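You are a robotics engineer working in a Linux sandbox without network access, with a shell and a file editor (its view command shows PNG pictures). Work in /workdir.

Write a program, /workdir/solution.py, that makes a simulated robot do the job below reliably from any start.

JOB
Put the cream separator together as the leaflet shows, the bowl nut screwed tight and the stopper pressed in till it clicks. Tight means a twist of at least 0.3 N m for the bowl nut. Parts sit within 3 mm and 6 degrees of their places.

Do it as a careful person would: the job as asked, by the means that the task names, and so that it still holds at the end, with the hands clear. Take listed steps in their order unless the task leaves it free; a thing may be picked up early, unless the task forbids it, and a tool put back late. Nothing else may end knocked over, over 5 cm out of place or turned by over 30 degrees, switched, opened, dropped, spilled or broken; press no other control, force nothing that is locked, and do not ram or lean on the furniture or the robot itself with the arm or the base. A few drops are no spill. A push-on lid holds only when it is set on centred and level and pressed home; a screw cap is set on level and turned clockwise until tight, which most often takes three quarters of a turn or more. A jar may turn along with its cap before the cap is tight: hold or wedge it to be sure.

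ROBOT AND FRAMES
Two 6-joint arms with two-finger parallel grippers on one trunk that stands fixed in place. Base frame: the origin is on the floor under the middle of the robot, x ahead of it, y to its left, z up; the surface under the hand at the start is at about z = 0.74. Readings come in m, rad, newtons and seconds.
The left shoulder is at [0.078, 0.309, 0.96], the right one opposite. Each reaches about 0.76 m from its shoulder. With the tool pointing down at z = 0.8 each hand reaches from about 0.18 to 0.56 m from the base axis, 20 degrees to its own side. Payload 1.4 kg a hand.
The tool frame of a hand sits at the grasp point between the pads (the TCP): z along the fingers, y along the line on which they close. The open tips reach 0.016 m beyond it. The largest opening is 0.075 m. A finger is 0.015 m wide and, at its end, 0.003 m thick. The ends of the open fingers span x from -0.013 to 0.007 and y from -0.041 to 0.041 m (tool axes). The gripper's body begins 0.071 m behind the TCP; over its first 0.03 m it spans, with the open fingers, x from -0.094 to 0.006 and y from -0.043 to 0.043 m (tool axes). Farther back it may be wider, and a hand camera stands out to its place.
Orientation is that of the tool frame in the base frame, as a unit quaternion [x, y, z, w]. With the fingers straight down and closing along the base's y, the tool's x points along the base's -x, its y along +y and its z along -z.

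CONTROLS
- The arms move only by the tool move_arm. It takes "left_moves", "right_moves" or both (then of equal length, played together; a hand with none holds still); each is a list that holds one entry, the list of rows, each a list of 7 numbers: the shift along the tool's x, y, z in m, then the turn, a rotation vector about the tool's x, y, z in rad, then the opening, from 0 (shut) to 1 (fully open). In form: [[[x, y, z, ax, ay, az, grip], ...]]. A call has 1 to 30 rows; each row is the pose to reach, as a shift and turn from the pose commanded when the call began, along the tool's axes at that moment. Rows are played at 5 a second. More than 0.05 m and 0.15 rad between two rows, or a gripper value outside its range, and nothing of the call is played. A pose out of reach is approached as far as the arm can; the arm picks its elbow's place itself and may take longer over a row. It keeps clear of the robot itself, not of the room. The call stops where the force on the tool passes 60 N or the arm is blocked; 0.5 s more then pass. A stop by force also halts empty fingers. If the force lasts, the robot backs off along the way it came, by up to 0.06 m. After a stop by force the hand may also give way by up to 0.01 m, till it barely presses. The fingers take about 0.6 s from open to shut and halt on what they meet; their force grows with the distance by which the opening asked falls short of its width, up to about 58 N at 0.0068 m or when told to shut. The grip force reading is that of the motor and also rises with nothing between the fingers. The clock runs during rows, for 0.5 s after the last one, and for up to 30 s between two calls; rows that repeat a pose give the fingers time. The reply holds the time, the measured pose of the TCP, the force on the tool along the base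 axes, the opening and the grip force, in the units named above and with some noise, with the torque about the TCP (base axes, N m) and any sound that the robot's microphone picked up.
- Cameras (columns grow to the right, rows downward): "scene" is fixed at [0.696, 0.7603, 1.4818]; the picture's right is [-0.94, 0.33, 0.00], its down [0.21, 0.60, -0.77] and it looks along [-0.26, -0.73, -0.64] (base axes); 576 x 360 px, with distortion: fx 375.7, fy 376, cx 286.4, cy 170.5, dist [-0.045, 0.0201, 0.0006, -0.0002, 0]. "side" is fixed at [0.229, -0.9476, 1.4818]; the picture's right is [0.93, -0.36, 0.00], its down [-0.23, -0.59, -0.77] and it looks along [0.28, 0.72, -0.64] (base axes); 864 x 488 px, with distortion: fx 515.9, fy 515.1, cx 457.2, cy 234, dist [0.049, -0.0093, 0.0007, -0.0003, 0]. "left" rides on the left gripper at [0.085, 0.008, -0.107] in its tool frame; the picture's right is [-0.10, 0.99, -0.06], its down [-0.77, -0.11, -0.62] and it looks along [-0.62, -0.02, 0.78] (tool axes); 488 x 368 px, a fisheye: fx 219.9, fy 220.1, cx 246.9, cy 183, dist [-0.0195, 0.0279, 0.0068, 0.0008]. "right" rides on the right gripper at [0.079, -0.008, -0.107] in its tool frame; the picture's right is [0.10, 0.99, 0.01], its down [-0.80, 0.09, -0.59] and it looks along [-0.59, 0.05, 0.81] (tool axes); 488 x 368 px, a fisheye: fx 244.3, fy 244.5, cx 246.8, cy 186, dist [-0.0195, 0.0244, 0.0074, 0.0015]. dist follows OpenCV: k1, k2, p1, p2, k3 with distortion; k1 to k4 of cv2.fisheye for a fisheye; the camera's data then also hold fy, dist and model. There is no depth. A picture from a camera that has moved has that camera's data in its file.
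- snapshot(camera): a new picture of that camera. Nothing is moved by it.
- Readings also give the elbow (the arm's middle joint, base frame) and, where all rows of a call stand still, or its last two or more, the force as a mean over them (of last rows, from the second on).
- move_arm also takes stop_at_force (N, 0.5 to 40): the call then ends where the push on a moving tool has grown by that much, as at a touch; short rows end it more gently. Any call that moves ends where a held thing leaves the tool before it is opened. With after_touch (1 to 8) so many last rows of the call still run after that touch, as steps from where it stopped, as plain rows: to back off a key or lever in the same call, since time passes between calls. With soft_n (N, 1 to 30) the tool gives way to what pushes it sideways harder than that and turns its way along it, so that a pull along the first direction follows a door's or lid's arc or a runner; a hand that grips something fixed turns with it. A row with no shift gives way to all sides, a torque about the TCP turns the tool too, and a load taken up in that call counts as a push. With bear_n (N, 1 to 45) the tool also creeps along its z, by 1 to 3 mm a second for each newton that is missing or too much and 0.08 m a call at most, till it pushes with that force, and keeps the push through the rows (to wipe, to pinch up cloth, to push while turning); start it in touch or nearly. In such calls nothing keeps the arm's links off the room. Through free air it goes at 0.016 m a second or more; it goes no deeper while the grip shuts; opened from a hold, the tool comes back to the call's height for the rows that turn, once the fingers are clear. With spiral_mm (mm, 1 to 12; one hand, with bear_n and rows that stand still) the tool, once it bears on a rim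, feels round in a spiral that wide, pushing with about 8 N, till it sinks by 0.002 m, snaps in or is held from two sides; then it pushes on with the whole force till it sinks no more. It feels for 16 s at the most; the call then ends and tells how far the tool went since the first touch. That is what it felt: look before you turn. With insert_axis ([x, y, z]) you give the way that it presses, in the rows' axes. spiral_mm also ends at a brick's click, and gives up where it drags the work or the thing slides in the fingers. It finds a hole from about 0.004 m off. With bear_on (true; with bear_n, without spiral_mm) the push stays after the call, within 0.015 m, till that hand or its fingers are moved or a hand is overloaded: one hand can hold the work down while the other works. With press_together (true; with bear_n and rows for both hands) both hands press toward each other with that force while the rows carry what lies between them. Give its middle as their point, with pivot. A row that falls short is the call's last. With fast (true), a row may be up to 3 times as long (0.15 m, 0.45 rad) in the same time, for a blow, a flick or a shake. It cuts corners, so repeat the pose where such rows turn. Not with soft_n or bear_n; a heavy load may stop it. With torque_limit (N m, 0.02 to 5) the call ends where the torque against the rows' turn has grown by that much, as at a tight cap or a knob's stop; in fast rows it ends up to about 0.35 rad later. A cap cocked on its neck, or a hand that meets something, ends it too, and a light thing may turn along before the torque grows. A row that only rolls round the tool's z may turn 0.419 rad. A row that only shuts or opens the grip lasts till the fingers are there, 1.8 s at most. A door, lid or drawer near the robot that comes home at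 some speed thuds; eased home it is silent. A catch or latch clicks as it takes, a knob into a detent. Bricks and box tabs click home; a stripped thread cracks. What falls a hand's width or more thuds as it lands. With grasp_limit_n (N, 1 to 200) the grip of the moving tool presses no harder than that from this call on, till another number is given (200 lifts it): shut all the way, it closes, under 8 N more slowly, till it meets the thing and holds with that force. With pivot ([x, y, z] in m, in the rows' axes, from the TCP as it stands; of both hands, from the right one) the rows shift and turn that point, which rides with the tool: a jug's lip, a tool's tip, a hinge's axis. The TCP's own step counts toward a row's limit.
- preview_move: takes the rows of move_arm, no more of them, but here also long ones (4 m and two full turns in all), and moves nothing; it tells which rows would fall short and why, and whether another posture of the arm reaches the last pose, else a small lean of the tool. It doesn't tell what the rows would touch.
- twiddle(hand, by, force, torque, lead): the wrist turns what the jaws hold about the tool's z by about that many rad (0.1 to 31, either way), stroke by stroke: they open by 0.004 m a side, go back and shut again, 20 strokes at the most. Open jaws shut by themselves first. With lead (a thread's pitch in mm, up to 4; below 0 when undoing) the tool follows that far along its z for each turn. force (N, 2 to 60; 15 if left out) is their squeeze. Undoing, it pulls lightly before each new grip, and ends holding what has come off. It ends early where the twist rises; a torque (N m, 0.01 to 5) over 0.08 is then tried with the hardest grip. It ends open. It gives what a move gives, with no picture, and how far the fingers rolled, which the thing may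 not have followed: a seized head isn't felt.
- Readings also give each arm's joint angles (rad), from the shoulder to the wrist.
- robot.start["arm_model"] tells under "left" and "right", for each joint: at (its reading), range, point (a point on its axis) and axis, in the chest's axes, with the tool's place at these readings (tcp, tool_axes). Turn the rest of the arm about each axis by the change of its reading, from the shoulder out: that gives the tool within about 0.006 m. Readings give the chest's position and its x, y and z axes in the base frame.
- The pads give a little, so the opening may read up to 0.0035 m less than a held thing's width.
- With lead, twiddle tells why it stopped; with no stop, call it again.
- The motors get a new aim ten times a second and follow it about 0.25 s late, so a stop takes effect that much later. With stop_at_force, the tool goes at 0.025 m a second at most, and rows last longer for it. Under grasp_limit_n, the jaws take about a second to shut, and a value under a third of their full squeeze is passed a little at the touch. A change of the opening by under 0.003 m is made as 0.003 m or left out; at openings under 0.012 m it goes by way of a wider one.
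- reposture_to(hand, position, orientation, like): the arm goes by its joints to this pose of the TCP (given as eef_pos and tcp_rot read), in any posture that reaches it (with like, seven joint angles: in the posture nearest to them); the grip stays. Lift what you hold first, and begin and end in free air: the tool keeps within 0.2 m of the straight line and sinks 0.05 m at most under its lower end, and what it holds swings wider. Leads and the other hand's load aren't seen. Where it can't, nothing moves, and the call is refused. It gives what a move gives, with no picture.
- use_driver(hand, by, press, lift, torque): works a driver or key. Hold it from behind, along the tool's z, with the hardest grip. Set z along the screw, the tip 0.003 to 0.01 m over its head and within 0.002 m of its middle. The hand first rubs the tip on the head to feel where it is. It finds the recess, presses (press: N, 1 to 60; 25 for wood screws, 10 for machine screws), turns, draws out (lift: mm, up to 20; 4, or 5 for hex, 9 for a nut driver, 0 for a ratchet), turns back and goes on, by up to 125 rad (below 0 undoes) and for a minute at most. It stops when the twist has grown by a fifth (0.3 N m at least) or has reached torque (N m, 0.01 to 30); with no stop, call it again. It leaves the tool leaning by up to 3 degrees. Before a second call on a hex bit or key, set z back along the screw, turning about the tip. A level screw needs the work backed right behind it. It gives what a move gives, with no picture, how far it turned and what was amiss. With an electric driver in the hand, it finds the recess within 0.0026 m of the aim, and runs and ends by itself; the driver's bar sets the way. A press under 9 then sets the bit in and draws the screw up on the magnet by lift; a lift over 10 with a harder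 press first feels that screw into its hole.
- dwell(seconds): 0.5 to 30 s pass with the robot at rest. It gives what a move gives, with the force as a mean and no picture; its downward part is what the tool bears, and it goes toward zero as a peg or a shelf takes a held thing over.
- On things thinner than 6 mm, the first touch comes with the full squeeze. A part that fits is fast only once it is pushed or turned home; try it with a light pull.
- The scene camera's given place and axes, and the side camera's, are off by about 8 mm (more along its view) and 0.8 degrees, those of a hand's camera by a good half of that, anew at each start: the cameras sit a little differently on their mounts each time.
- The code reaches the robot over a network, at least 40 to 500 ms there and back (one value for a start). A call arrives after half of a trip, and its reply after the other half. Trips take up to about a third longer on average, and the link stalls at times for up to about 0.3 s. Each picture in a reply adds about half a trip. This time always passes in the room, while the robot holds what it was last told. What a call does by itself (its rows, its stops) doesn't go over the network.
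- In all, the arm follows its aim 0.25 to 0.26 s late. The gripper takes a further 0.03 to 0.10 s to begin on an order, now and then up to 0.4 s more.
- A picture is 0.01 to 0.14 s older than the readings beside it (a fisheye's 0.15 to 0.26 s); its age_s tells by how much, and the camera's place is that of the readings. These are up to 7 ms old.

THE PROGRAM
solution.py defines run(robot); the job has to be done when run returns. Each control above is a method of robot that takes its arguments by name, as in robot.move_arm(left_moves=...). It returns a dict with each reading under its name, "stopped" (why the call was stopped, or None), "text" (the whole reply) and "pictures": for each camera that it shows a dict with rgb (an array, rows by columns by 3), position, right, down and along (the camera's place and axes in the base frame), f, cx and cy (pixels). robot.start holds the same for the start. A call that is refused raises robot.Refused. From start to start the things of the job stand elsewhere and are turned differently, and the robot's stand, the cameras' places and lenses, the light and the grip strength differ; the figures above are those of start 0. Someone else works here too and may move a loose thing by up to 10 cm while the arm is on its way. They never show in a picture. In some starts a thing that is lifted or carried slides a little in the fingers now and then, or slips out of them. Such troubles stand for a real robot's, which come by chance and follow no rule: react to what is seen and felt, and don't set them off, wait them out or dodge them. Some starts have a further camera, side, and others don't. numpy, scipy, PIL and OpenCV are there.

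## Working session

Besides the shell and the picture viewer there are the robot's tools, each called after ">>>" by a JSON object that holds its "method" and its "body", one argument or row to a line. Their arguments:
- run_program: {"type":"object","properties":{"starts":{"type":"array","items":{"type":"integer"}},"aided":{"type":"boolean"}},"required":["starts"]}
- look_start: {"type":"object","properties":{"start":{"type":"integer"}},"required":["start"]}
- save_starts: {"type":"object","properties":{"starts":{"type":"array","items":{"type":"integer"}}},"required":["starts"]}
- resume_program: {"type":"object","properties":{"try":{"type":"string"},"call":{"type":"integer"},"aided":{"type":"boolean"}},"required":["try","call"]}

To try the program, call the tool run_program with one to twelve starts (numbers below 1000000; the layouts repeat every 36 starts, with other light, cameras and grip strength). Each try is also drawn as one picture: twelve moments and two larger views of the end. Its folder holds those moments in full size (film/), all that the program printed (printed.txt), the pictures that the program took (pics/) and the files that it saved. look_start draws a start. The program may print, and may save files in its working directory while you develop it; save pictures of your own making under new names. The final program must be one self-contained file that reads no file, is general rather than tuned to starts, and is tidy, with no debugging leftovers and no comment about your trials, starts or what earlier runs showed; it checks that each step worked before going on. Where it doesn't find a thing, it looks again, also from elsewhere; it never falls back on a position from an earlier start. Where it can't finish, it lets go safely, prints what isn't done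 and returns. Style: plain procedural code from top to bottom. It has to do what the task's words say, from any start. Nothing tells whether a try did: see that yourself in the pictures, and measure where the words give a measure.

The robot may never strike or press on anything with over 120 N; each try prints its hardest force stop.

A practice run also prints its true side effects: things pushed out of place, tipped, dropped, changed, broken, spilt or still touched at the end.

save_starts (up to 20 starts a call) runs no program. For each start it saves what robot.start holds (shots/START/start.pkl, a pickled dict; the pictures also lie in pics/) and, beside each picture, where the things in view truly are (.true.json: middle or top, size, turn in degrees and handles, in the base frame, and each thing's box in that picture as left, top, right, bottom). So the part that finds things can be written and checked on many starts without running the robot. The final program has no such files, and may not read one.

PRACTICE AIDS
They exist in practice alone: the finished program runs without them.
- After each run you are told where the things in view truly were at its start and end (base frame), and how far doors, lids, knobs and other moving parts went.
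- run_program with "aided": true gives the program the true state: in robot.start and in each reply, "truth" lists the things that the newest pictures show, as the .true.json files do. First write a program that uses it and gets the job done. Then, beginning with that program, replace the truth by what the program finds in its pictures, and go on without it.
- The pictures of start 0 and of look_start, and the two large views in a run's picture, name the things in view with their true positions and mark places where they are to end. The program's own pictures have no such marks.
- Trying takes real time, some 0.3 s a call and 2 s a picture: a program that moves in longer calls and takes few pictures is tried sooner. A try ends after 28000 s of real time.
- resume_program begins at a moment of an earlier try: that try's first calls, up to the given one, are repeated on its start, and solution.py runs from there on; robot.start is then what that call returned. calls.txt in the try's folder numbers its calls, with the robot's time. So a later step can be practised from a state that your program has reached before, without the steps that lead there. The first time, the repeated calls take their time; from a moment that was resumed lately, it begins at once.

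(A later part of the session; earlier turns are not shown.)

```bash
cd /workdir/dev; cat src/e_handle.py; cat src/c_move.py
```

```text
# ---------------------------------------------------------------- choosing grips and views

# Ways to hold each part: offset from its axis, height of the fingertips, width there, and room left for the approach.
GRIPS = {"spindle": [(0, 36, 17.6, 24)], "disc": [(0, -7, 58, 20)], "top disc": [(0, 19, 23.6, 24)],
         "hood": [(0, 43.5, 32, 24)], "float": [(0, 12, 13.6, 18)],
         "nut": [(0, 3, 29, 24), (0, 7, 29, 16), (11, 7, 6.5, 10), (-11, 7, 6.5, 10)],
         "milk spout": [(53.4, 30, 3.2, 7), (-53.4, 30, 3.2, 7)],
         "cream spout": [(53.4, 18, 3.2, 10), (-53.4, 18, 3.2, 10)],
         "float chamber": [(53.4, 27, 3.2, 18), (-53.4, 27, 3.2, 18)],
         "hopper": [(0, 12, 24.4, 22), (98.4, 54, 3.2, 20), (-98.4, 54, 3.2, 20)],
         "stopper": [(0, 64, 23.4, 24)]}
# Where each part sits: the part that centres it, the height of its foot over that one's foot, the height over
# its seat at which it meets its guide, and for a spout the turn of its pipe against the base.
SEATS = {"spindle": ("base", 98.3, 9, None), "disc": ("spindle", 6.4, 46, None),
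         "top disc": ("spindle", 5.6, 47, None), "hood": ("spindle", 4.8, 21, None),
         "nut": ("spindle", 58, 10, None), "milk spout": ("base", 98, 7, 110 * DEG),
         "cream spout": ("milk spout", 36.2, 7, -110 * DEG), "float chamber": ("cream spout", 23.8, 7, None),
         "float": ("float chamber", 19, 4, None), "hopper": ("float chamber", 40, 7, None),
         "stopper": ("hopper", 9.5, 15, None)}
DISC_PITCH = 3.0
SCREWED = ("spindle", "nut")
STACKED = ("milk spout", "cream spout", "float chamber", "hopper")
PITCHES = np.arange(-5, 71, 5) * DEG
TURNS = np.arange(0, 360, 7.5) * DEG


def mm(length):
    """A length on the separator, at its present size."""
    return length * MM * known["x"][SCALE]


def resting(thing):
    """A thing's pose, taken as upright unless it clearly leans."""
    pose = pose_of(thing)
    return pose if lean(pose) > 0.06 else frame(*pose[:3, 3], rz=heading(pose))


def stack():
    return [thing for thing in things if "base" in (thing["kind"], thing["parent"])]


def piled(kind):
    """How far the discs that are on already raise a part's seat."""
    return mm(DISC_PITCH) * known["done"].count("disc") * ("disc" in kind)


def seat_of(kind):
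    support, height, _, turn = SEATS[kind]
    below, base = pose_of(named(support)), pose_of(named("base"))
    slack = 0.001 if kind in STACKED else 0.0003
    middle = below[:2, 3] + np.clip(base[:2, 3] - below[:2, 3], -slack, slack)
    return frame(*middle, below[2, 3] + mm(height) + piled(kind), rz=heading(base) + (turn or 0))


def entry_height(kind):
    return mm(SEATS[kind][2]) - piled(kind)


def clear_height(thing):
    """Height over its seat at which a part is clear of the separator."""
    tops = [pose_of(t)[2, 3] + height_of(t["kind"]) for t in stack() if t is not thing]
    return max(max(tops) - seat_of(thing["kind"])[2, 3], entry_height(thing["kind"])) + 0.014


def grip_pose(grip, pitch, turn):
    """The tool in the part's frame, with the middle of the fingertips' pads on the place that they hold."""
    drop = 0.0065 * np.cos(pitch) + 0.008 * np.sin(abs(pitch))
    pad = frame(rz=turn) @ frame(y=mm(grip[0]), z=mm(grip[1]) + drop) @ attitude(0, pitch)
    return pad @ frame(0.001, 0, -0.0095)


def opening(grip):
    return min(OPEN, mm(grip[2]) + grip[3] * MM)


def approach_height(kind, grip):
    """From how far over its grip the hand comes down on a part."""
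    top = mm(25) if kind == "hopper" and not grip[0] else height_of(kind)
    return top - mm(grip[1]) + 0.018


def ease(hand, tools, width, close_by, rise):
    """How easily a hand takes each tool pose, and that much higher: 1 is with ease, 0 or less not at all.

    The fingers, and what they hold, may come near the table and the things in close_by.
    """
    flat = tools.reshape(-1, 4, 4)
    both = np.stack([flat, frame(z=rise) @ flat])
    q = joints_for(hand, both)
    spare = np.minimum(leeway(q), (q[..., 2] - LOWEST[2]) / 2).min(0)
    result = np.interp(spare, [-1, 0, 0.04, 0.28], [-1, 0, 0.05, 1])
    able = result > 0
    if able.any():
        blocks = hand_blocks(hand, width)
        body = apply(both[:, able], cloud_of_blocks(blocks[:4]))
        fingers = apply(both[:, able], np.vstack([cloud_of_blocks(blocks[4:]), held_cloud(hand)]))
        arm = cloud_of_blocks(link_blocks(hand, q[:, able])[1:])
        far = bodies(t for t in things if t["parent"] not in SIDES and not any(t is c for c in close_by)) + TRUNK
        every = far + bodies(close_by)
        clear = np.min([distances(body, every), distances(arm, every) - 0.006, distances(fingers, far, False)], (0, 1))
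        result[able] = np.minimum(result[able], np.interp(clear / MM, [-99, -4, 0, 4, 17], [-1, 0, 0.008, 0.04, 1]))
    for failed in [goal for arm, goal in known["shunned"] if arm == hand]:
        result *= 1 - 0.9 * np.exp(-4 * norm(q[1] - failed) ** 2) * (result > 0)
    return (result * (1 - 0.12 * norm(q[0, :, 4:]) * (result > 0))).reshape(tools.shape[:-2])


def fit_of_hand(hand, kind, grip):
    """For each pitch, how well the hand keeps off the part itself and off the chamber that a float goes into."""
    blocks = hand_blocks(hand, opening(grip))
    walls = [(SHAPES[kind]["solids"][0], scaled(np.eye(4), known["x"][SCALE]))]
    if kind == "float":
        walls.append((SHAPES["float chamber"]["solids"][0], scaled(frame(z=-mm(SEATS[kind][1])), known["x"][SCALE])))
    points = apply(grip_pose(grip, PITCHES, 0), cloud_of_blocks(blocks[:4] + blocks[8:]))
    return np.clip((distances(points, walls, table=False) - 0.003) / 0.01, 0, 1)


def grip_ease(hand, kind, pose, close_by, rise):
    """The ease of every grip, pitch and turn for a part at a pose."""
    table = []
    for grip in GRIPS[kind]:
        tools = pose @ grip_pose(grip, PITCHES[:, None], TURNS)
        worth = fit_of_hand(hand, kind, grip) * (1 - 0.4 * abs(PITCHES - 15 * DEG)) * (1 - 0.006 * abs(grip[0]))
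        off_pipe = abs(wrap(TURNS + np.sign(grip[0]) * np.pi / 2)) > 0.7 * ("spout" in kind) - 0.01
        reach = ease(hand, tools, opening(grip), close_by, max(rise, approach_height(kind, grip)))
        table.append(np.maximum(reach, 0) * worth[:, None] * off_pipe)
    return np.array(table)


def seat_ease(hand, thing):
    """The ease of the grips at a part's seat; one that is turned there needs the firmest and room for a stroke."""
    kind = thing["kind"]
    there = grip_ease(hand, kind, seat_of(kind), stack() + [thing], entry_height(kind) + 0.014)
    if kind in SCREWED:
        there[1:] = 0
        return np.minimum.accumulate([np.roll(there, k, 2) for k in range(14)])[4:].mean(0)
    return there


def easiest(kind, start, here, there):
    """The easiest way between two places: its ease, the hand, the grip, the hold, and the part's turn on the way.

    A spout that cannot be turned far enough in one go is put down as near to its right turn as can be.
    """
    options, spins = [], wrap(TURNS - TURNS[:, None])
    for hand in SIDES:
        both = 1 / (1 / (here[hand][..., None] + 1e-9) + 1 / (there[hand][:, :, None] + 1e-9))
        if "spout" in kind:
            both *= np.where(abs(spins) < 0.01, 1, 0.5 * np.exp(-abs(spins)))
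        both *= max(0.1, 1 - 0.9 * norm(start[:2, 3] - SHOULDER[hand][:2, 3]))
        g, p, t, u = np.unravel_index(both.argmax(), both.shape)
        grip = GRIPS[kind][g]
        options.append((both[g, p, t, u], hand, grip, grip_pose(grip, PITCHES[p], TURNS[t]), spins[t, u]))
    return max(options, key=lambda option: option[0])


def free_spots(thing):
    """Some places on the table, among those of the parts, where a thing can stand."""
    rng = np.random.default_rng(len(known["x"]))
    x, y, turn = rng.uniform([0.2, -0.45, -np.pi], [0.6, 0.45, np.pi], (600, 3)).T
    spots = frame(x, y, known["x"][TABLE], rz=turn)
    spots = spots[[cv2.pointPolygonTest(known["area"], spot, False) > 0 for spot in zip(x, y)]]
    others = bodies(t for t in things if t is not thing)
    clear = distances(apply(scaled(spots, size_of(thing)), cloud_of(thing["kind"])), others, table=False)
    return spots[clear > 0.018][:16]


def under(pose):
    """The rack and the peg on which a part at this pose stands, if it does."""
    if pose[2, 3] < known["x"][TABLE] + 0.005:
        return []
    return [t for t in things
            if t["kind"] == "rack" or t["kind"] == "peg" and norm(pose_of(t)[:2, 3] - pose[:2, 3]) < 0.015]


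def best_place(thing, places, close_by, rise, enough):
    """Of these places for a held part, one that suits the arm, or None; turns it there no more than need be."""
    spins = wrap(TURNS)
    tools = bringing(thing, places[:, None] @ frame(rz=spins))
    easy = ease(thing["parent"], tools, opening(thing["grip"]), close_by, rise).clip(0, enough) * np.exp(-abs(spins))
    if not easy.any():
        return None
    place, turn = np.unravel_index(easy.argmax(), easy.shape)
    thing["spin"] += spins[turn]
    say('RESPIN', spins[turn] / DEG, easy.max()) if turn else 0
    return places[place]


def choose(thing):
    """How to take a part: hand, grip, hold and turn, and a spot on the table if it has to stop over there."""
    kind, start = thing["kind"], resting(thing)
    beside = stack() if thing["parent"] == "base" else [thing] + under(start)
    here = {hand: grip_ease(hand, kind, start, beside, 0) for hand in SIDES}
    there = {hand: seat_ease(hand, thing) for hand in SIDES}
    best, *way = *easiest(kind, start, here, there), None
    for spot in free_spots(thing) if best < 0.025 else []:
        stop = {hand: grip_ease(hand, kind, spot, [thing], 0.035) for hand in SIDES}
        first, second = easiest(kind, start, here, stop), easiest(kind, spot, stop, there)
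        worth = 1 / (1 / first[0] + 3 / second[0])
        if worth > best:
            best, way = worth, [*first[1:], spot]
    say('choose', kind, round(best, 3), way[0], way[1][0], round((np.pi - lean(way[2])) / DEG), round(way[3] / DEG), way[4] is not None and way[4][:2, 3] * 1e3)
    if best < 0.0002:
        if thing["parent"] == "table":
            forget(thing)
        raise Trouble("neither hand can take the %s" % kind)
    return way


def look(hand):
    picture = photograph(hand)
    take_in(picture)
    for thing in things:
        if thing["match"] is not None:
            thing["misses"] = thing["misses"] + 1 if thing["match"] < 0.12 else 0
    say('  look', hand, [(t['kind'][:7], round(float(t['match']), 2)) for t in things if t.get('match') is not None and (t['match'] < .2 or t['parent'] != 'table')])
    return picture


def view(hand, points, without, elevation, bearing=None):
    """Takes a free hand's camera to where it sees these points well, unless it does so already."""
    rng, middle, count = np.random.default_rng(0), points.mean(0), 1500
    ray = unit(np.c_[-rng.uniform(0.0, 0.45, count), rng.uniform(-0.35, 0.35, count), np.ones(count)])
    offset = mount(hand)[:3, 3] + ray * rng.uniform(0.16, 0.34, (count, 1))
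    turned = attitude(rng.uniform(-2, 2, count), rng.uniform(-0.1, 1.4, count))
    q = joints_for(hand, frame(*middle) @ turned @ frame(*-offset.T))
    q = np.vstack([arms[hand]["q"], q[leeway(q) > 0.05][:300]])
    cameras = hand_pose(hand, q) @ mount(hand)
    towards, other = cameras[:, :3, 3] - middle, unit(camera_pose(OTHER[hand])[:2, 3] - middle[:2])
    merit = -4 * norm(towards) - 1.5 * abs(np.arcsin(unit(towards)[:, 2]) - elevation) - 0.15 * abs(q[:, 4])
    merit -= 0.6 * (unit(towards[:, :2]) @ other) ** 2 * bool(held_by(OTHER[hand]))
    if bearing is not None:
        merit -= 1.5 * abs(wrap(np.arctan2(towards[:, 1], towards[:, 0]) - bearing))
    merit[0] += 0.25
    merit[room(hand, q) < np.r_[0.03, np.full(len(q) - 1, 0.045)]] = -np.inf
    screens = surroundings(hand, without)
    own, picture = hand_blocks(hand, arms[hand]["width"]), known["robot"].start["pictures"][hand]
    best = np.argsort(-merit)[:70]
    for k in best:
        fingers = [(b, hand_pose(hand, q[k]) @ place) for b, place in own]
        shown = in_view(picture, project(picture, apply(inv(cameras[k]), points)))
        merit[k] += 3 * np.mean(shown & ~concealed(points, cameras[k, :3, 3], screens + fingers))
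    best = best[merit[best].argmax()]
    if best and np.isfinite(merit[best]):
        path = route(hand, q[best])
        if path is not None:
            play(hand, paced(path))


def view_thing(hand, thing):
    points = apply(scaled(pose_of(thing), size_of(thing)), cloud_of(thing["kind"]))
    view(hand, points[::len(points) // 30 + 1], [thing], 0.6)


# ---------------------------------------------------------------- moving

OPEN = 0.075
LAG = np.array([2.0, 4.0, 2.4, 1.3, 1.6, 1.5]) * 1e-3
STIFFNESS = np.array([80, 80, 80, 10, 10, 10])


class Trouble(Exception):
    """A step did not work."""


def read_pose(reply, hand):
    return twist(np.r_[reply[hand + "_eef_pos"], Rotation.from_quat(reply[hand + "_tcp_rot"]).as_rotvec()])


def shake(hand, q):
    """The farther an arm moves, the less is known of its wobble."""
    wobble, kept = ARM[hand][26:], np.exp(-0.008 - norm(q - arms[hand]["q"]))
    known["x"][wobble] *= kept
    known["P"][wobble, :] *= kept
    known["P"][:, wobble] *= kept
    known["P"][wobble, wobble] += (1 - kept ** 2) * ARM_SIGMA[26:] ** 2


def doubt_place(hand, sigma):
    known["P"][ARM[hand][11:14], ARM[hand][11:14]] += sigma ** 2


def note(reply):
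    known["clicked"] |= any(sound in reply["text"].partition("heard")[2] for sound in ("snap", "click"))
    for hand, arm in arms.items():
        q = solve(inv(SHOULDER[hand]) @ read_pose(reply, hand))
        shake(hand, q)
        arm.update(slack=np.clip(arm["slack"] + (q[0] - arm["q"][0]) / PLAY, -1, 1), still=norm(q - arm["q"]) < 0.003,
                   q=q, aim=arm["aim"] if arm["touching"] else q, width=reply[hand + "_grip_width"])


def give(q):
    """How far the joints' aims must lie ahead for the fingertips to press straight down with one newton."""
    tips = links(q[..., None, :] + 1e-6 * np.eye(7, 6))[-1] @ [0, 0, 0.012, 1]
    return (tips[..., 6:, 2] - tips[..., :6, 2]) / 1e-6 / STIFFNESS


def play(hand, path, width=None, force=0.0, touching=False, **options):
    """Runs through joint poses, one a row, aiming ahead of each joint by what its friction makes it lag.

    The downward push changes to force on the way, or is given for each row. In free air the place where the arm
    comes to rest counts as its aim, which takes up its sag; in touch the aim is remembered, so that the next move
    takes the strain off.
    """
    arm = arms[hand]
    arm["order"] = arm["order"] if width is None else float(np.clip(width / OPEN, 0, 1))
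    forces = force if np.ndim(force) else np.linspace(arm["force"], force, len(path) + 1)[1:]
    for first in range(0, len(path), 29):
        aims, pushes = np.vstack([arm["aim"], *path[first:first + 29]]), np.r_[arm["force"], forces[first:first + 29]]
        loaded, lags, run_up, slack = aims + give(aims) * pushes[:, None], [arm["lag"]], np.zeros(6), arm["slack"]
        for step in np.diff(loaded, axis=0):
            run_up = np.clip(run_up + step, -0.0008, 0.0008)
            lags.append(np.where(abs(run_up) > 0.0007, LAG * np.sign(run_up), lags[-1]))
            slack = np.clip(slack + step[0] / PLAY, -1, 1)
        tools = links(loaded + lags)[-1]
        rows = [[*map(float, row), arm["order"]] for row in untwist(inv(tools[0]) @ tools[1:]).round(6)]
        reply = known["robot"].move_arm(**{hand + "_moves": [rows + rows[-1:]]}, **options)
        if reply["stopped"]:
            arm.update(touching=False, lag=np.zeros(6), force=0.0)
            note(reply)
            if "torque" in reply["stopped"]:
                break
            raise Trouble("the %s arm was %s" % (hand, reply["stopped"]))
        arm.update(touching=touching or pushes[-1] > 0, aim=aims[-1], lag=lags[-1], force=pushes[-1])
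        note(reply)
        if np.ptp(aims[:, 0]) > 0.03:
            arm["slack"] = slack
    return reply


def paced(path, speed=1.0):
    """Rows along a dense joint path, easing in and out."""
    tools = links(path)[-1]
    steps = untwist(inv(tools[:-1]) @ tools[1:])
    way = np.r_[0, np.cumsum(np.maximum(norm(steps[:, :3]) / 0.04, norm(steps[:, 3:]) / 0.125) / speed + 1e-9)]
    for count in itertools.count(1):
        rates = np.minimum(1, np.minimum(0.4 * np.arange(1, count + 1), 0.12 * np.arange(count, 0, -1) ** 2))
        if rates.sum() >= way[-1]:
            marks = np.cumsum(rates) / rates.sum() * way[-1]
            return np.stack([np.interp(marks, way, joint) for joint in path.T], -1)


def aimed_pose(hand):
    return hand_pose(hand, arms[hand]["aim"])


def follow(hand, poses):
    """Joint path through poses that begin where the tool is, taking up the first joint's play."""
    arm = arms[hand]
    path = joints_for(hand, poses, arm["slack"])
    if leeway(path[-1]) < -0.012:
        raise Trouble("a pose is out of reach")
    swing = path[-1, 0] - path[0, 0]
    if abs(swing) > 0.0006:
        path[1:, 0] += (PLAY + known["x"][ARM[hand][10]]) * (np.sign(swing) - arm["slack"])
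    return path


def sweep(hand, poses, speed=0.5, **options):
    """Takes the tool through these poses; the other arm gives way first if need be."""
    path = follow(hand, poses)
    if room(hand, path[::4], arm_blocks(OTHER[hand]), table=False).min() < 0.02:
        park(OTHER[hand])
    return play(hand, paced(path, speed), **options)


def line_to(hand, pose):
    here = aimed_pose(hand)
    return here @ twist(np.linspace(0, 1, 25)[:, None] * untwist(inv(here) @ pose))


def glide(hand, pose, speed=0.5, **options):
    return sweep(hand, line_to(hand, pose), speed, **options)


def settle(hand, pose, within):
    for share in (1.0, 0.7, 0.6, 0.6):
        here = hand_pose(hand)
        miss = untwist(inv(here) @ pose)
        if norm((pose[:3, 3] - here[:3, 3]) * [1, 1, 0.8]) < within and norm(miss[3:]) < 0.01 + 5 * within:
            break
        glide(hand, here @ twist(share * miss), 0.1 + 3 * norm(miss[:3]))


def set_fingers(hand, width, **options):
    return play(hand, [arms[hand]["aim"]], width, touching=True, **options)


def held_by(hand):
    return next((thing for thing in things if thing["parent"] == hand), None)


def cloud_of(kind):
    points = []
    for body in SHAPES[kind]["solids"]:
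        corners = body["profile"]
        for r, z in np.vstack([corners[1:], (corners[1:] + corners[:-1]) / 2]):
            if r > 0.6 * corners[:, 0].max() or z in (0, corners[:, 1].max()):
                angle = np.linspace(0, 2 * np.pi, 4 + int(r / 0.004), endpoint=False)
                points.append(apply(body["place"], np.c_[r * np.cos(angle), r * np.sin(angle), z + 0 * angle]))
    return np.vstack(points)


def distances(points, obstacles, table=True):
    """For each row of points, the least distance from the obstacles, up to 5 cm."""
    flat = points.reshape(-1, 3).astype(np.float32)
    least = np.minimum(flat[:, 2] - known["x"][TABLE] * table, 0.05)
    columns = flat.T.copy()
    for body, place in obstacles:
        corners = apply(place, body["corners"])
        near = np.arange(len(flat))
        for axis in (2, 1, 0):
            values = columns[axis, near] if axis < 2 else columns[axis]
            near = near[(values > corners[:, axis].min() - 0.05) & (values < corners[:, axis].max() + 0.05)]
        local = apply(inv(place), flat[near])
        if "planes" in body:
            gap = (local @ body["planes"][:, :3].T + body["planes"][:, 3]).max(1)
        else:
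            cell = np.c_[local[:, 2] + 0.06, norm(local[:, :2])] * 2000 + 0.5
            gap = body["distance"][tuple(np.clip(cell.astype(int), 0, np.array(body["distance"].shape) - 1).T)]
        least[near] = np.minimum(least[near], gap)
    return least.reshape(points.shape[:-1]).min(-1, initial=0.05)


def surroundings(hand, without=()):
    chosen = [t for t in things if t["parent"] != hand and not any(t is other for other in without)]
    return bodies(chosen) + arm_blocks(OTHER[hand]) + TRUNK


def cloud_of_blocks(blocks):
    return np.concatenate([apply(place, b["cloud"]) for b, place in blocks], -2)


def held_cloud(hand):
    """Points, in the tool's frame, on what a hand holds."""
    thing = held_by(hand)
    if not thing:
        return np.zeros((0, 3))
    return apply(inv(hand_pose(hand)) @ scaled(pose_of(thing), size_of(thing)), cloud_of(thing["kind"]))


def room(hand, q, obstacles=None, table=True):
    """Clearance of the arm, and of what it holds, at each of these joint poses."""
    cloud = np.vstack([cloud_of_blocks(hand_blocks(hand, arms[hand]["width"])), held_cloud(hand)])
    points = np.hstack([cloud_of_blocks(link_blocks(hand, q)[1:]), apply(hand_pose(hand, q), cloud)])
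    return distances(points, obstacles or surroundings(hand), table)


def between(a, b):
    return np.linspace(a, b, 3 + int(norm((b - a) * [1, 1, 1, 0.6, 0.5, 0.4]) / 0.04))


def way_points(hand, ends):
    """Joint poses over the two ends of a move and over the way between them."""
    rng = np.random.default_rng(len(known["shunned"]))
    share = np.r_[np.repeat([0, 1], 4), np.clip(rng.uniform(-0.3, 1.3, 300), 0, 1)][:, None]
    level = hand_pose(hand, ends[0] + share * (ends[1] - ends[0]))
    shift, tilt = rng.normal([-0.03, 0, 0.06], 0.06, (len(share), 3)), rng.choice([0, 0, -0.2, -0.4], len(share))
    shift[::2, 2] += level[:, 2, 3].max() - level[::2, 2, 3]
    shift[:8], tilt[:8] = [(0, 0, z) for z in (0.025, 0.05, 0.09, 0.14)] * 2, 0
    swung = [ends[0] + part * (ends[1] - ends[0]) - [0, angle, 0, 0, 0, 0]
             for part in (0, 0.5, 1) for angle in (0.07, 0.15, 0.3, 0.5)]
    nodes = np.vstack([swung, joints_for(hand, frame(*shift.T) @ level @ frame(ry=tilt))])
    nodes = nodes[leeway(nodes) > 0][:160]
    return nodes[room(hand, nodes) > 0.02]


def route(hand, goal):
    """Joint path to the goal, by up to two way points, that keeps clear of everything; or None."""
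    ends = np.array([arms[hand]["aim"], goal])
    end_poses, end_room, nodes = hand_pose(hand, ends), room(hand, ends), np.vstack([ends, way_points(hand, ends)])
    cost = norm((nodes[:, None] - nodes) * [1, 1, 1, 0.5, 0.4, 0.3]) + 0.05
    checked, blame = {}, np.zeros(len(nodes))
    for _ in range(400):
        total = (cost[0] + blame)[:, None] + cost + cost[1] + blame
        first, second = np.unravel_index(total.argmin(), total.shape)
        if not np.isfinite(total[first, second]):
            break
        legs = [leg for leg in ((0, first), (first, second), (second, 1)) if leg[0] != leg[1]]
        for a, b in sorted(legs, key=min):
            if (a, b) not in checked:
                path = between(nodes[a], nodes[b])
                away = norm(hand_pose(hand, path)[:, None, :3, 3] - end_poses[:, :3, 3])
                if (room(hand, path) < np.minimum(0.022, (end_room - 0.003 + 0.15 * away).min(1))).any():
                    cost[a, b] = cost[b, a] = np.inf
                    blame[[a, b]] += 0.03 * (min(a, b) > 1)
                    break
                checked[a, b] = path
        else:
            return np.vstack([checked[leg] for leg in legs])
    return None


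def travel(hand, goal, width=None):
    path = route(hand, goal)
    if path is None and park(OTHER[hand]):
        path = route(hand, goal)
    if path is None:
        raise Trouble("no clear way for the %s arm" % hand)
    play(hand, paced(path, 0.8 if held_by(hand) else 1.0), width)
    doubt_place(hand, 0.0015)


def rest_joints(hand):
    return solve(frame(0.24, 0.08 * SIDES[hand], 0.06) @ attitude(0.3 * SIDES[hand], 0.3))


def park(hand):
    """Takes an arm out to its side; tells whether it had to move."""
    path = route(hand, rest_joints(hand)) if norm(arms[hand]["q"] - rest_joints(hand)) > 0.1 else None
    if path is not None:
        play(hand, paced(path))
    return path is not None


def begin(robot):
    things.clear()
    known.update(robot=robot, done=[], shunned=[], goal=(None, None), rounds=0, clicked=False, stuck=False,
                 x=np.r_[1, 0.74, np.zeros(64)],
                 P=np.diag(np.r_[0.05, 0.008, ARM_SIGMA, ARM_SIGMA] ** 2))
    for hand in SIDES:
        picture, tool, camera = robot.start["pictures"][hand], read_pose(robot.start, hand), np.eye(4)
        camera[:3] = np.c_[picture["right"], picture["down"], picture["along"], picture["position"]]
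        q = solve(inv(SHOULDER[hand]) @ tool)
        arms[hand] = {"q": q, "aim": q, "force": 0.0, "slack": 0.0, "lag": np.zeros(6), "order": 1.0,
                      "touching": False, "still": True,
                      "width": robot.start[hand + "_grip_width"], "mount": twist(untwist(inv(tool) @ camera))}


def photograph(hand):
    """Pictures lag behind the readings, so the arm has to have come to rest."""
    for _ in range(5):
        if not arms[hand]["still"]:
            note(known["robot"].dwell(seconds=0.5))
    return prepare(known["robot"].snapshot(camera=hand)["pictures"][hand], hand)
```

```bash
cd /workdir/dev; grep -n "HOME" ../runs/028_start133/out.txt; wc ../runs/028_start133/out.txt; cat tlog.py x13.py; cat rp.py v.py
```

```text
36:99 HOME spindle
55:128 HOME disc
75:157 HOME disc
94:185 HOME disc
113:215 HOME disc
132:245 HOME disc
160:281 HOME disc
179:312 HOME top disc
198:342 HOME hood
275:507 HOME nut
  307  3300 19145 ../runs/028_start133/out.txt


import pickle, time, traceback, copy
np.set_printoptions(precision=4,suppress=True,linewidth=200)
LOG=[]; OUT=[]
def say(*a): OUT.append('%d '%len(LOG)+' '.join(str(x) for x in a))
class Wrap:
    def __init__(s,r): s.r=r; s.start=r.start; s.Refused=r.Refused; LOG.append(('start',{},r.start,None))
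    def __getattr__(s,n):
        def f(**k):
            st=copy.deepcopy((known['x'],arms,things))
            r=getattr(s.r,n)(**k); q=dict(r); q['pictures']={c:{a:b for a,b in p.items() if a!='rgb'} for c,p in r.get('pictures',{}).items()}
            LOG.append((n,k,q,st)); return r
        return f
def logged(main):
    def run(robot):
        t=time.time()
        try: main(Wrap(robot))
        except Exception: say(traceback.format_exc()); print(traceback.format_exc()[-150:])
        say('real',time.time()-t,'cpu',time.process_time())
        pickle.dump(LOG,open('log.pkl','wb')); open('out.txt','w').write('\n'.join(OUT)+'\n')
    return run
def checkpoint(name):
    pickle.dump(({k:v for k,v in known.items() if k!='robot'},arms,things,{h:dict(p) for h,p in known['robot'].start['pictures'].items() if h in SIDES}),open('state_%s.pkl'%name.replace(' ','_'),'wb')); say('CHECKPOINT',name,'call',len(LOG)-1)
def resume(robot,f):
    k,a,t,p=pickle.load(open(f,'rb')); known.update(k,robot=robot); arms.update(a); things[:]=t; robot.start=dict(robot.start,pictures=p)
def lasttruth(name):
    for e in LOG[::-1]:
        if e[0]=='snapshot': return [(t['centre'],t['foot_top_z'][0],t['yaw'],t['tilt']) for t in e[2].get('truth',[]) if name in t['name'] and (name!='cone' or t['centre'][2]>.8)]
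TN={'spindle':'spindle','disc':'cone','top disc':'brass','hood':'hood','nut':'nut','milk spout':'white','cream spout':'yellow','float chamber':'chamber','float':'blue','hopper':'hopper','stopper':'stopper'}
def true_thing(t):
    for e in LOG[::-1]:
        if e[0]=='snapshot' and t['kind'] in TN:
            T=[x for x in e[2].get('truth',[]) if TN[t['kind']] in x['name']]
            if T: return min(T,key=lambda x:norm(np.array(x['centre'])-pose_of(t)[:3,3]-[0,0,height_of(t['kind'])/2]))
def true_of(t):
    x=true_thing(t)
    if not x: return ''
    c=np.array(x['centre'][:2])-('spout' in t['kind'])*mm(36.6)*np.array([np.cos(x['yaw']*DEG),np.sin(x['yaw']*DEG)])
    return 'T(%.0f %.0f %.0f yaw %.0f tilt %.0f)'%(*c*1e3,x['foot_top_z'][0]*1e3,x['yaw'],x['tilt'])
def tell(what,t):
    r=LOG[-1][2] if LOG[-1][0]=='move_arm' else None
    o=off_seat(t); h=t['parent']; e=''
    if r and h in SIDES: e='F%s M%s %s %s'%(r[h+'_contact_force'],r[h+'_torque'],'',' '.join(l[:60] for l in r['text'].split('\n') if not l.startswith(('left','right','chest','clock'))))
    say(' ',what,'%.1f %.1f %.1f lean %.1f turn %.1f'%(*o[:3]*1e3,*o[3:]/DEG),true_of(t) if LOG[-1][0]=='snapshot' else '',e)
np.set_printoptions(precision=1)
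run=logged(run)
import time,sys,glob,pickle,types,common as cm, edge as eg
exec(''.join(open(f).read() for f in sorted(glob.glob('/workdir/dev/src/[a-z]_*.py'))))
def say(*a): print(*a)
def getlog(run,s):
    L=cm.log(run,s); d=glob.glob(f'/workdir/runs/{int(run):03d}_start{s}')[0]; F=[f for f in sorted(glob.glob(d+'/pics/*.png'),key=lambda f:int(f.split('/')[-1].split('_')[0])) if '/000_' not in f]
    P=[p for e in L[1:] for p in e[2].get('pictures',{}).values()]
    for p,f in zip(P,F[len(F)-len(P):]): p['rgb']=cv2.imread(f)[...,::-1].copy()
    return L
class Replay:
    def __init__(s,L): s.L=L; s.i=0; s.start=L[0][2]
    def __getattr__(s,n):
        def f(**k):
            s.i+=1; assert s.L[s.i][0]==n,(s.i,n,s.L[s.i][0]); return s.L[s.i][2]
        return f
def overlay(p,k=2,only=None):
    im=cm.up(p['rgb'],k); cam=camera_pose(p['hand'])
    for t in things:
        if only and t['kind'] not in only or not(SHAPES[t['kind']]['solids'] or SHAPES[t['kind']]['lines']): continue
        pose=scaled(pose_of(t),size_of(t)); P=visible_outline(p,t['kind'],cam,pose,screens_for(t))[0]
        for u,v in (project(p,apply(inv(cam)@pose,P))+.5)*k-.5: cv2.circle(im,(int(u*16),int(v*16)),9,(0,255,0),-1,cv2.LINE_AA,4)
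    return np.ascontiguousarray(im[::-1,::-1])
KN={'brass':'top disc','milk':'milk spout','cream':'cream spout','chamber':'float chamber'}
def compare(tr):
    O,s=eg.things(tr); o=[]
    for (n,c),t in zip(O,tr):
        T=[pose_of(x) for x in things if x['kind']==KN.get(n,n)]
        if not T: o.append(n+' MISSING'); continue
        T=min(T,key=lambda T:norm(T[:3,3]-c)); o.append('%s %.0f'%(n[:3],norm(T[:2,3]-c[:2])*1e3)+(' (%.0f)'%(wrap(heading(T)-t['yaw']*DEG)/DEG) if n in('milk','cream') else ''))
    print('  s %.3f/%.3f'%(known['x'][0],s),'dz %.1f'%((known['x'][1]-O[0][1][2])*1e3),'yaw %.1f/%d'%(heading(pose_of(named('base')))/DEG,tr[-1]['yaw']+90),*o)
def at(L,i):
    """state after processing snapshot i"""
    x,a,t=L[min(i+1,len(L)-1)][3]; known['x']=x; arms.update(L[i][3][1]); things[:]=t
    h=L[i][1]['camera']; return prepare(L[i][2]['pictures'][h],h)
def crop(p,P,r=60,k=4,over=True,gain=1):
    u,v=project(p,apply(inv(camera_pose(p['hand'])),np.array([P])))[0]; im=overlay(p,k)[::-1,::-1] if over else cm.up(p['rgb'],k)
    im=cv2.getRectSubPix(np.ascontiguousarray(im),(2*r*k,2*r*k),(u*k,v*k))[::-1,::-1]
    return (255*(im/255.)**(1/gain)).astype(np.uint8)
def survey_pics(L,n=16):
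    begin(Replay(L)); P=[]
    for i,e in enumerate(L):
        if e[0]=='snapshot' and len(P)<n:
            arms.update({h:dict(a) for h,a in e[3][1].items()}); P.append(prepare(e[2]['pictures'][e[1]['camera']],e[1]['camera']))
    return P
def state(L,i):
    x,a,t=L[i][3]; known['x']=x; arms.update(a); things[:]=t
    n=[ORDER.index(u['kind']) for u in t if u['home']]; known['done']=ORDER[:max(n)+1] if n else []; known['robot']=Replay(L); known['shunned']=[]
    known['area']=cv2.convexHull(np.float32([c['centre'][:2] for c in L[0][2]['truth']]+[pose_of(named('leaflet'))[:2,3]])) if 'truth' in L[0][2] and named('leaflet') else None
def truth_at(L,i,name):
    while L[i][0]!='snapshot': i-=1
    return [(t['centre'],t['foot_top_z'],t['tilt']) for t in L[i][2].get('truth',[]) if name in t['name']]
def fakeP():
    a=ARM_SIGMA*np.r_[np.full(26,.02),np.ones(6)]; a[11:14]=.0015
    known['P']=np.diag(np.r_[.001,.0003,a,a,np.tile([.0004,.0004,.0003,.002,.002,.02],(len(known['x'])-66)//6)]**2)
# v.py run start kind idx...
exec(open('rp.py').read())
L=getlog(sys.argv[1],sys.argv[2]); ims=[]
for i in map(int,sys.argv[4:]):
    while L[i][0]!='snapshot': i-=1
    p=at(L,i); T=[t for t in things if t['kind']==sys.argv[3]]
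    if not T: ims.append(cm.label(overlay(p,1),i)); continue
    t=max(T,key=lambda t:(t['parent'] in SIDES,t['parent']=='base')); P=pose_of(t)[:3,3]
    ims+=[cm.label(crop(p,P,50,3,False),i),crop(p,P,50,3)]
cm.save('a.png',cm.sheet(ims,6 if T else 3))
```

```bash
cd /workdir/dev; sed -n 270,310p ../runs/028_start133/out.txt | cut -c1-260; echo; sed -n '505,550p' ../runs/028_start133/calls.txt | cut -c1-150; tail -5 ../runs/028_start133/printed.txt
```

```text
493   stroke -148 0.6 0.6 -0.5 lean 0.3 turn 104.1  F[-4.0, 4.0, -0.1] M[0.06, 0.0, 0.01]  stopped in row 12 (left hand): the torque grew by the amount
501   twists [0.22, 0.3, 0.38, 0.43, 0.51, 0.54, 0.58, 0.64] 56.0
506   look left [('hood', 0.44), ('spindle', 0.44), ('nut', 0.67)]
507   look right [('hood', 0.52), ('spindle', 0.41), ('nut', 0.47)]
507   released 0.67 0.7 0.0 -0.8 lean 1.9 turn 95.6 T(477 23 891 yaw 144 tilt 0) 
507 HOME nut
507 axis
507 choose milk spout 0.155 left -53.4 20 0 False
510   look left []
510 pick milk spout left 0.5122569713248167 [ 0.8  1.5 -1.6 -2.5 -0.3 -4.4]
517   look left []
517  down 0.4962114948480857 [-0.1 -0.8  0.6  7.5 -5.7  0.4]
518  shut 0.0027 0.0033
521  hold 0.4815628749922324 [ -0.4  -0.1  -0.6 -14.9   5.6  -1.6] 0.0027 T(577 338 763 yaw 76 tilt 0)
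524  hold 0.4573644689698317 [ -0.3  -0.2  -0.7 -15.3   6.2   2.9] 0.0027 T(475 24 916 yaw 109 tilt 1)
524   above 2.0 1.3 85.2 lean 0.7 turn -0.2 T(475 24 916 yaw 109 tilt 1) 
529   look right [('milk sp', 0.47), ('spindle', 0.49)]
529   other -0.9 -0.4 17.3 lean 0.2 turn 0.1 T(478 22 849 yaw 109 tilt 1) 
532   entry -0.3 -0.6 9.9 lean 0.1 turn -0.1  F[1.8, -1.5, 0.1] M[0.02, 0.05, 0.0]  
533   lowered -0.6 0.4 0.5 lean 0.1 turn -0.1  F[0.3, -0.3, -0.5] M[0.01, 0.06, -0.05]  
538   look left [('milk sp', 0.14), ('hood', 0.16), ('nut', 0.63)]
539   look right [('milk sp', 0.16)]
539   released 0.16 0.0 0.0 0.4 lean 0.0 turn -0.1 T(476 21 813 yaw 110 tilt 21) 
542   look left [('milk sp', 0.18), ('hood', 0.13), ('nut', 0.03)]
545   look right [('milk sp', 0.14), ('stopper', 0.01), ('hood', 0.11), ('nut', 0.01)]
545   INSPECTED 0.18 -0.0 0.0 2.0 lean 0.0 turn -0.0 T(462 43 776 yaw 140 tilt 37) 
545 TROUBLE the milk spout is not on the separator
610 milk spout [(0.1, 0.17, -0.27), (0.1, 0.17, -0.39), (0.09, 0.18, 0.29)]
610 milk spout [(0.11, 0.17, -0.27), (0.11, 0.17, -0.38), (0.1, 0.18, 0.28)]
675 milk spout [(0.11, 0.18, -0.24), (0.1, 0.17, -0.06), (0.07, 0.49, 0.32)]
675 milk spout [(0.11, 0.17, -0.23), (0.11, 0.18, -0.24), (0.11, 0.17, -0.05)]
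737 milk spout [(0.11, 0.18, 0.25), (0.11, 0.18, -0.42), (0.11, 0.17, -0.26)]
737 milk spout [(0.11, 0.18, 0.25), (0.11, 0.18, -0.42), (0.11, 0.17, -0.26)]
801 milk spout [(0.11, 0.16, 0.08), (0.09, 0.17, -0.38), (0.09, 0.18, 0.31)]
801 milk spout [(0.12, 0.18, 0.28), (0.11, 0.16, 0.08), (0.11, 0.16, 0.08)]
864 milk spout [(0.09, 0.18, 0.21), (0.09, 0.2, -0.28), (0.08, 0.21, 0.29)]
864 milk spout [(0.1, 0.2, -0.29), (0.1, 0.35, 0.52), (0.09, 0.17, -0.09)]
865 real 2713.726730108261 cpu 218.898386009

505 861.6 s snapshot
506 862.4 s snapshot
507 866.8 s move_arm
508 867.8 s dwell
509 867.9 s snapshot
510 869.6 s move_arm
511 871.1 s move_arm
512 872.3 s move_arm
513 873.5 s move_arm
514 875.6 s move_arm
515 876.7 s dwell
516 876.8 s snapshot
517 878.2 s move_arm
518 880.2 s move_arm
519 881.3 s dwell
520 881.4 s snapshot
521 886.6 s move_arm
522 887.7 s dwell
523 887.7 s snapshot
524 890.5 s move_arm
525 891.9 s move_arm
526 895.7 s move_arm
527 896.7 s dwell
528 896.8 s snapshot
529 898.5 s move_arm
530 899.9 s move_arm
531 901.1 s move_arm
532 902.9 s move_arm
533 903.8 s move_arm
534 905.0 s move_arm
535 907.0 s move_arm
536 908.0 s dwell
537 908.1 s snapshot
538 908.8 s snapshot
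539 912.3 s move_arm
540 913.3 s dwell
541 913.4 s snapshot
542 917.3 s move_arm
543 918.4 s dwell
544 918.4 s snapshot
545 923.4 s move_arm
546 926.1 s move_arm
547 927.1 s dwell
548 927.2 s snapshot
549 931.2 s move_arm
550 932.2 s dwell
A step failed: the milk spout is not on the separator.
Not done: milk spout, cream spout, float chamber, float, hopper, stopper
```

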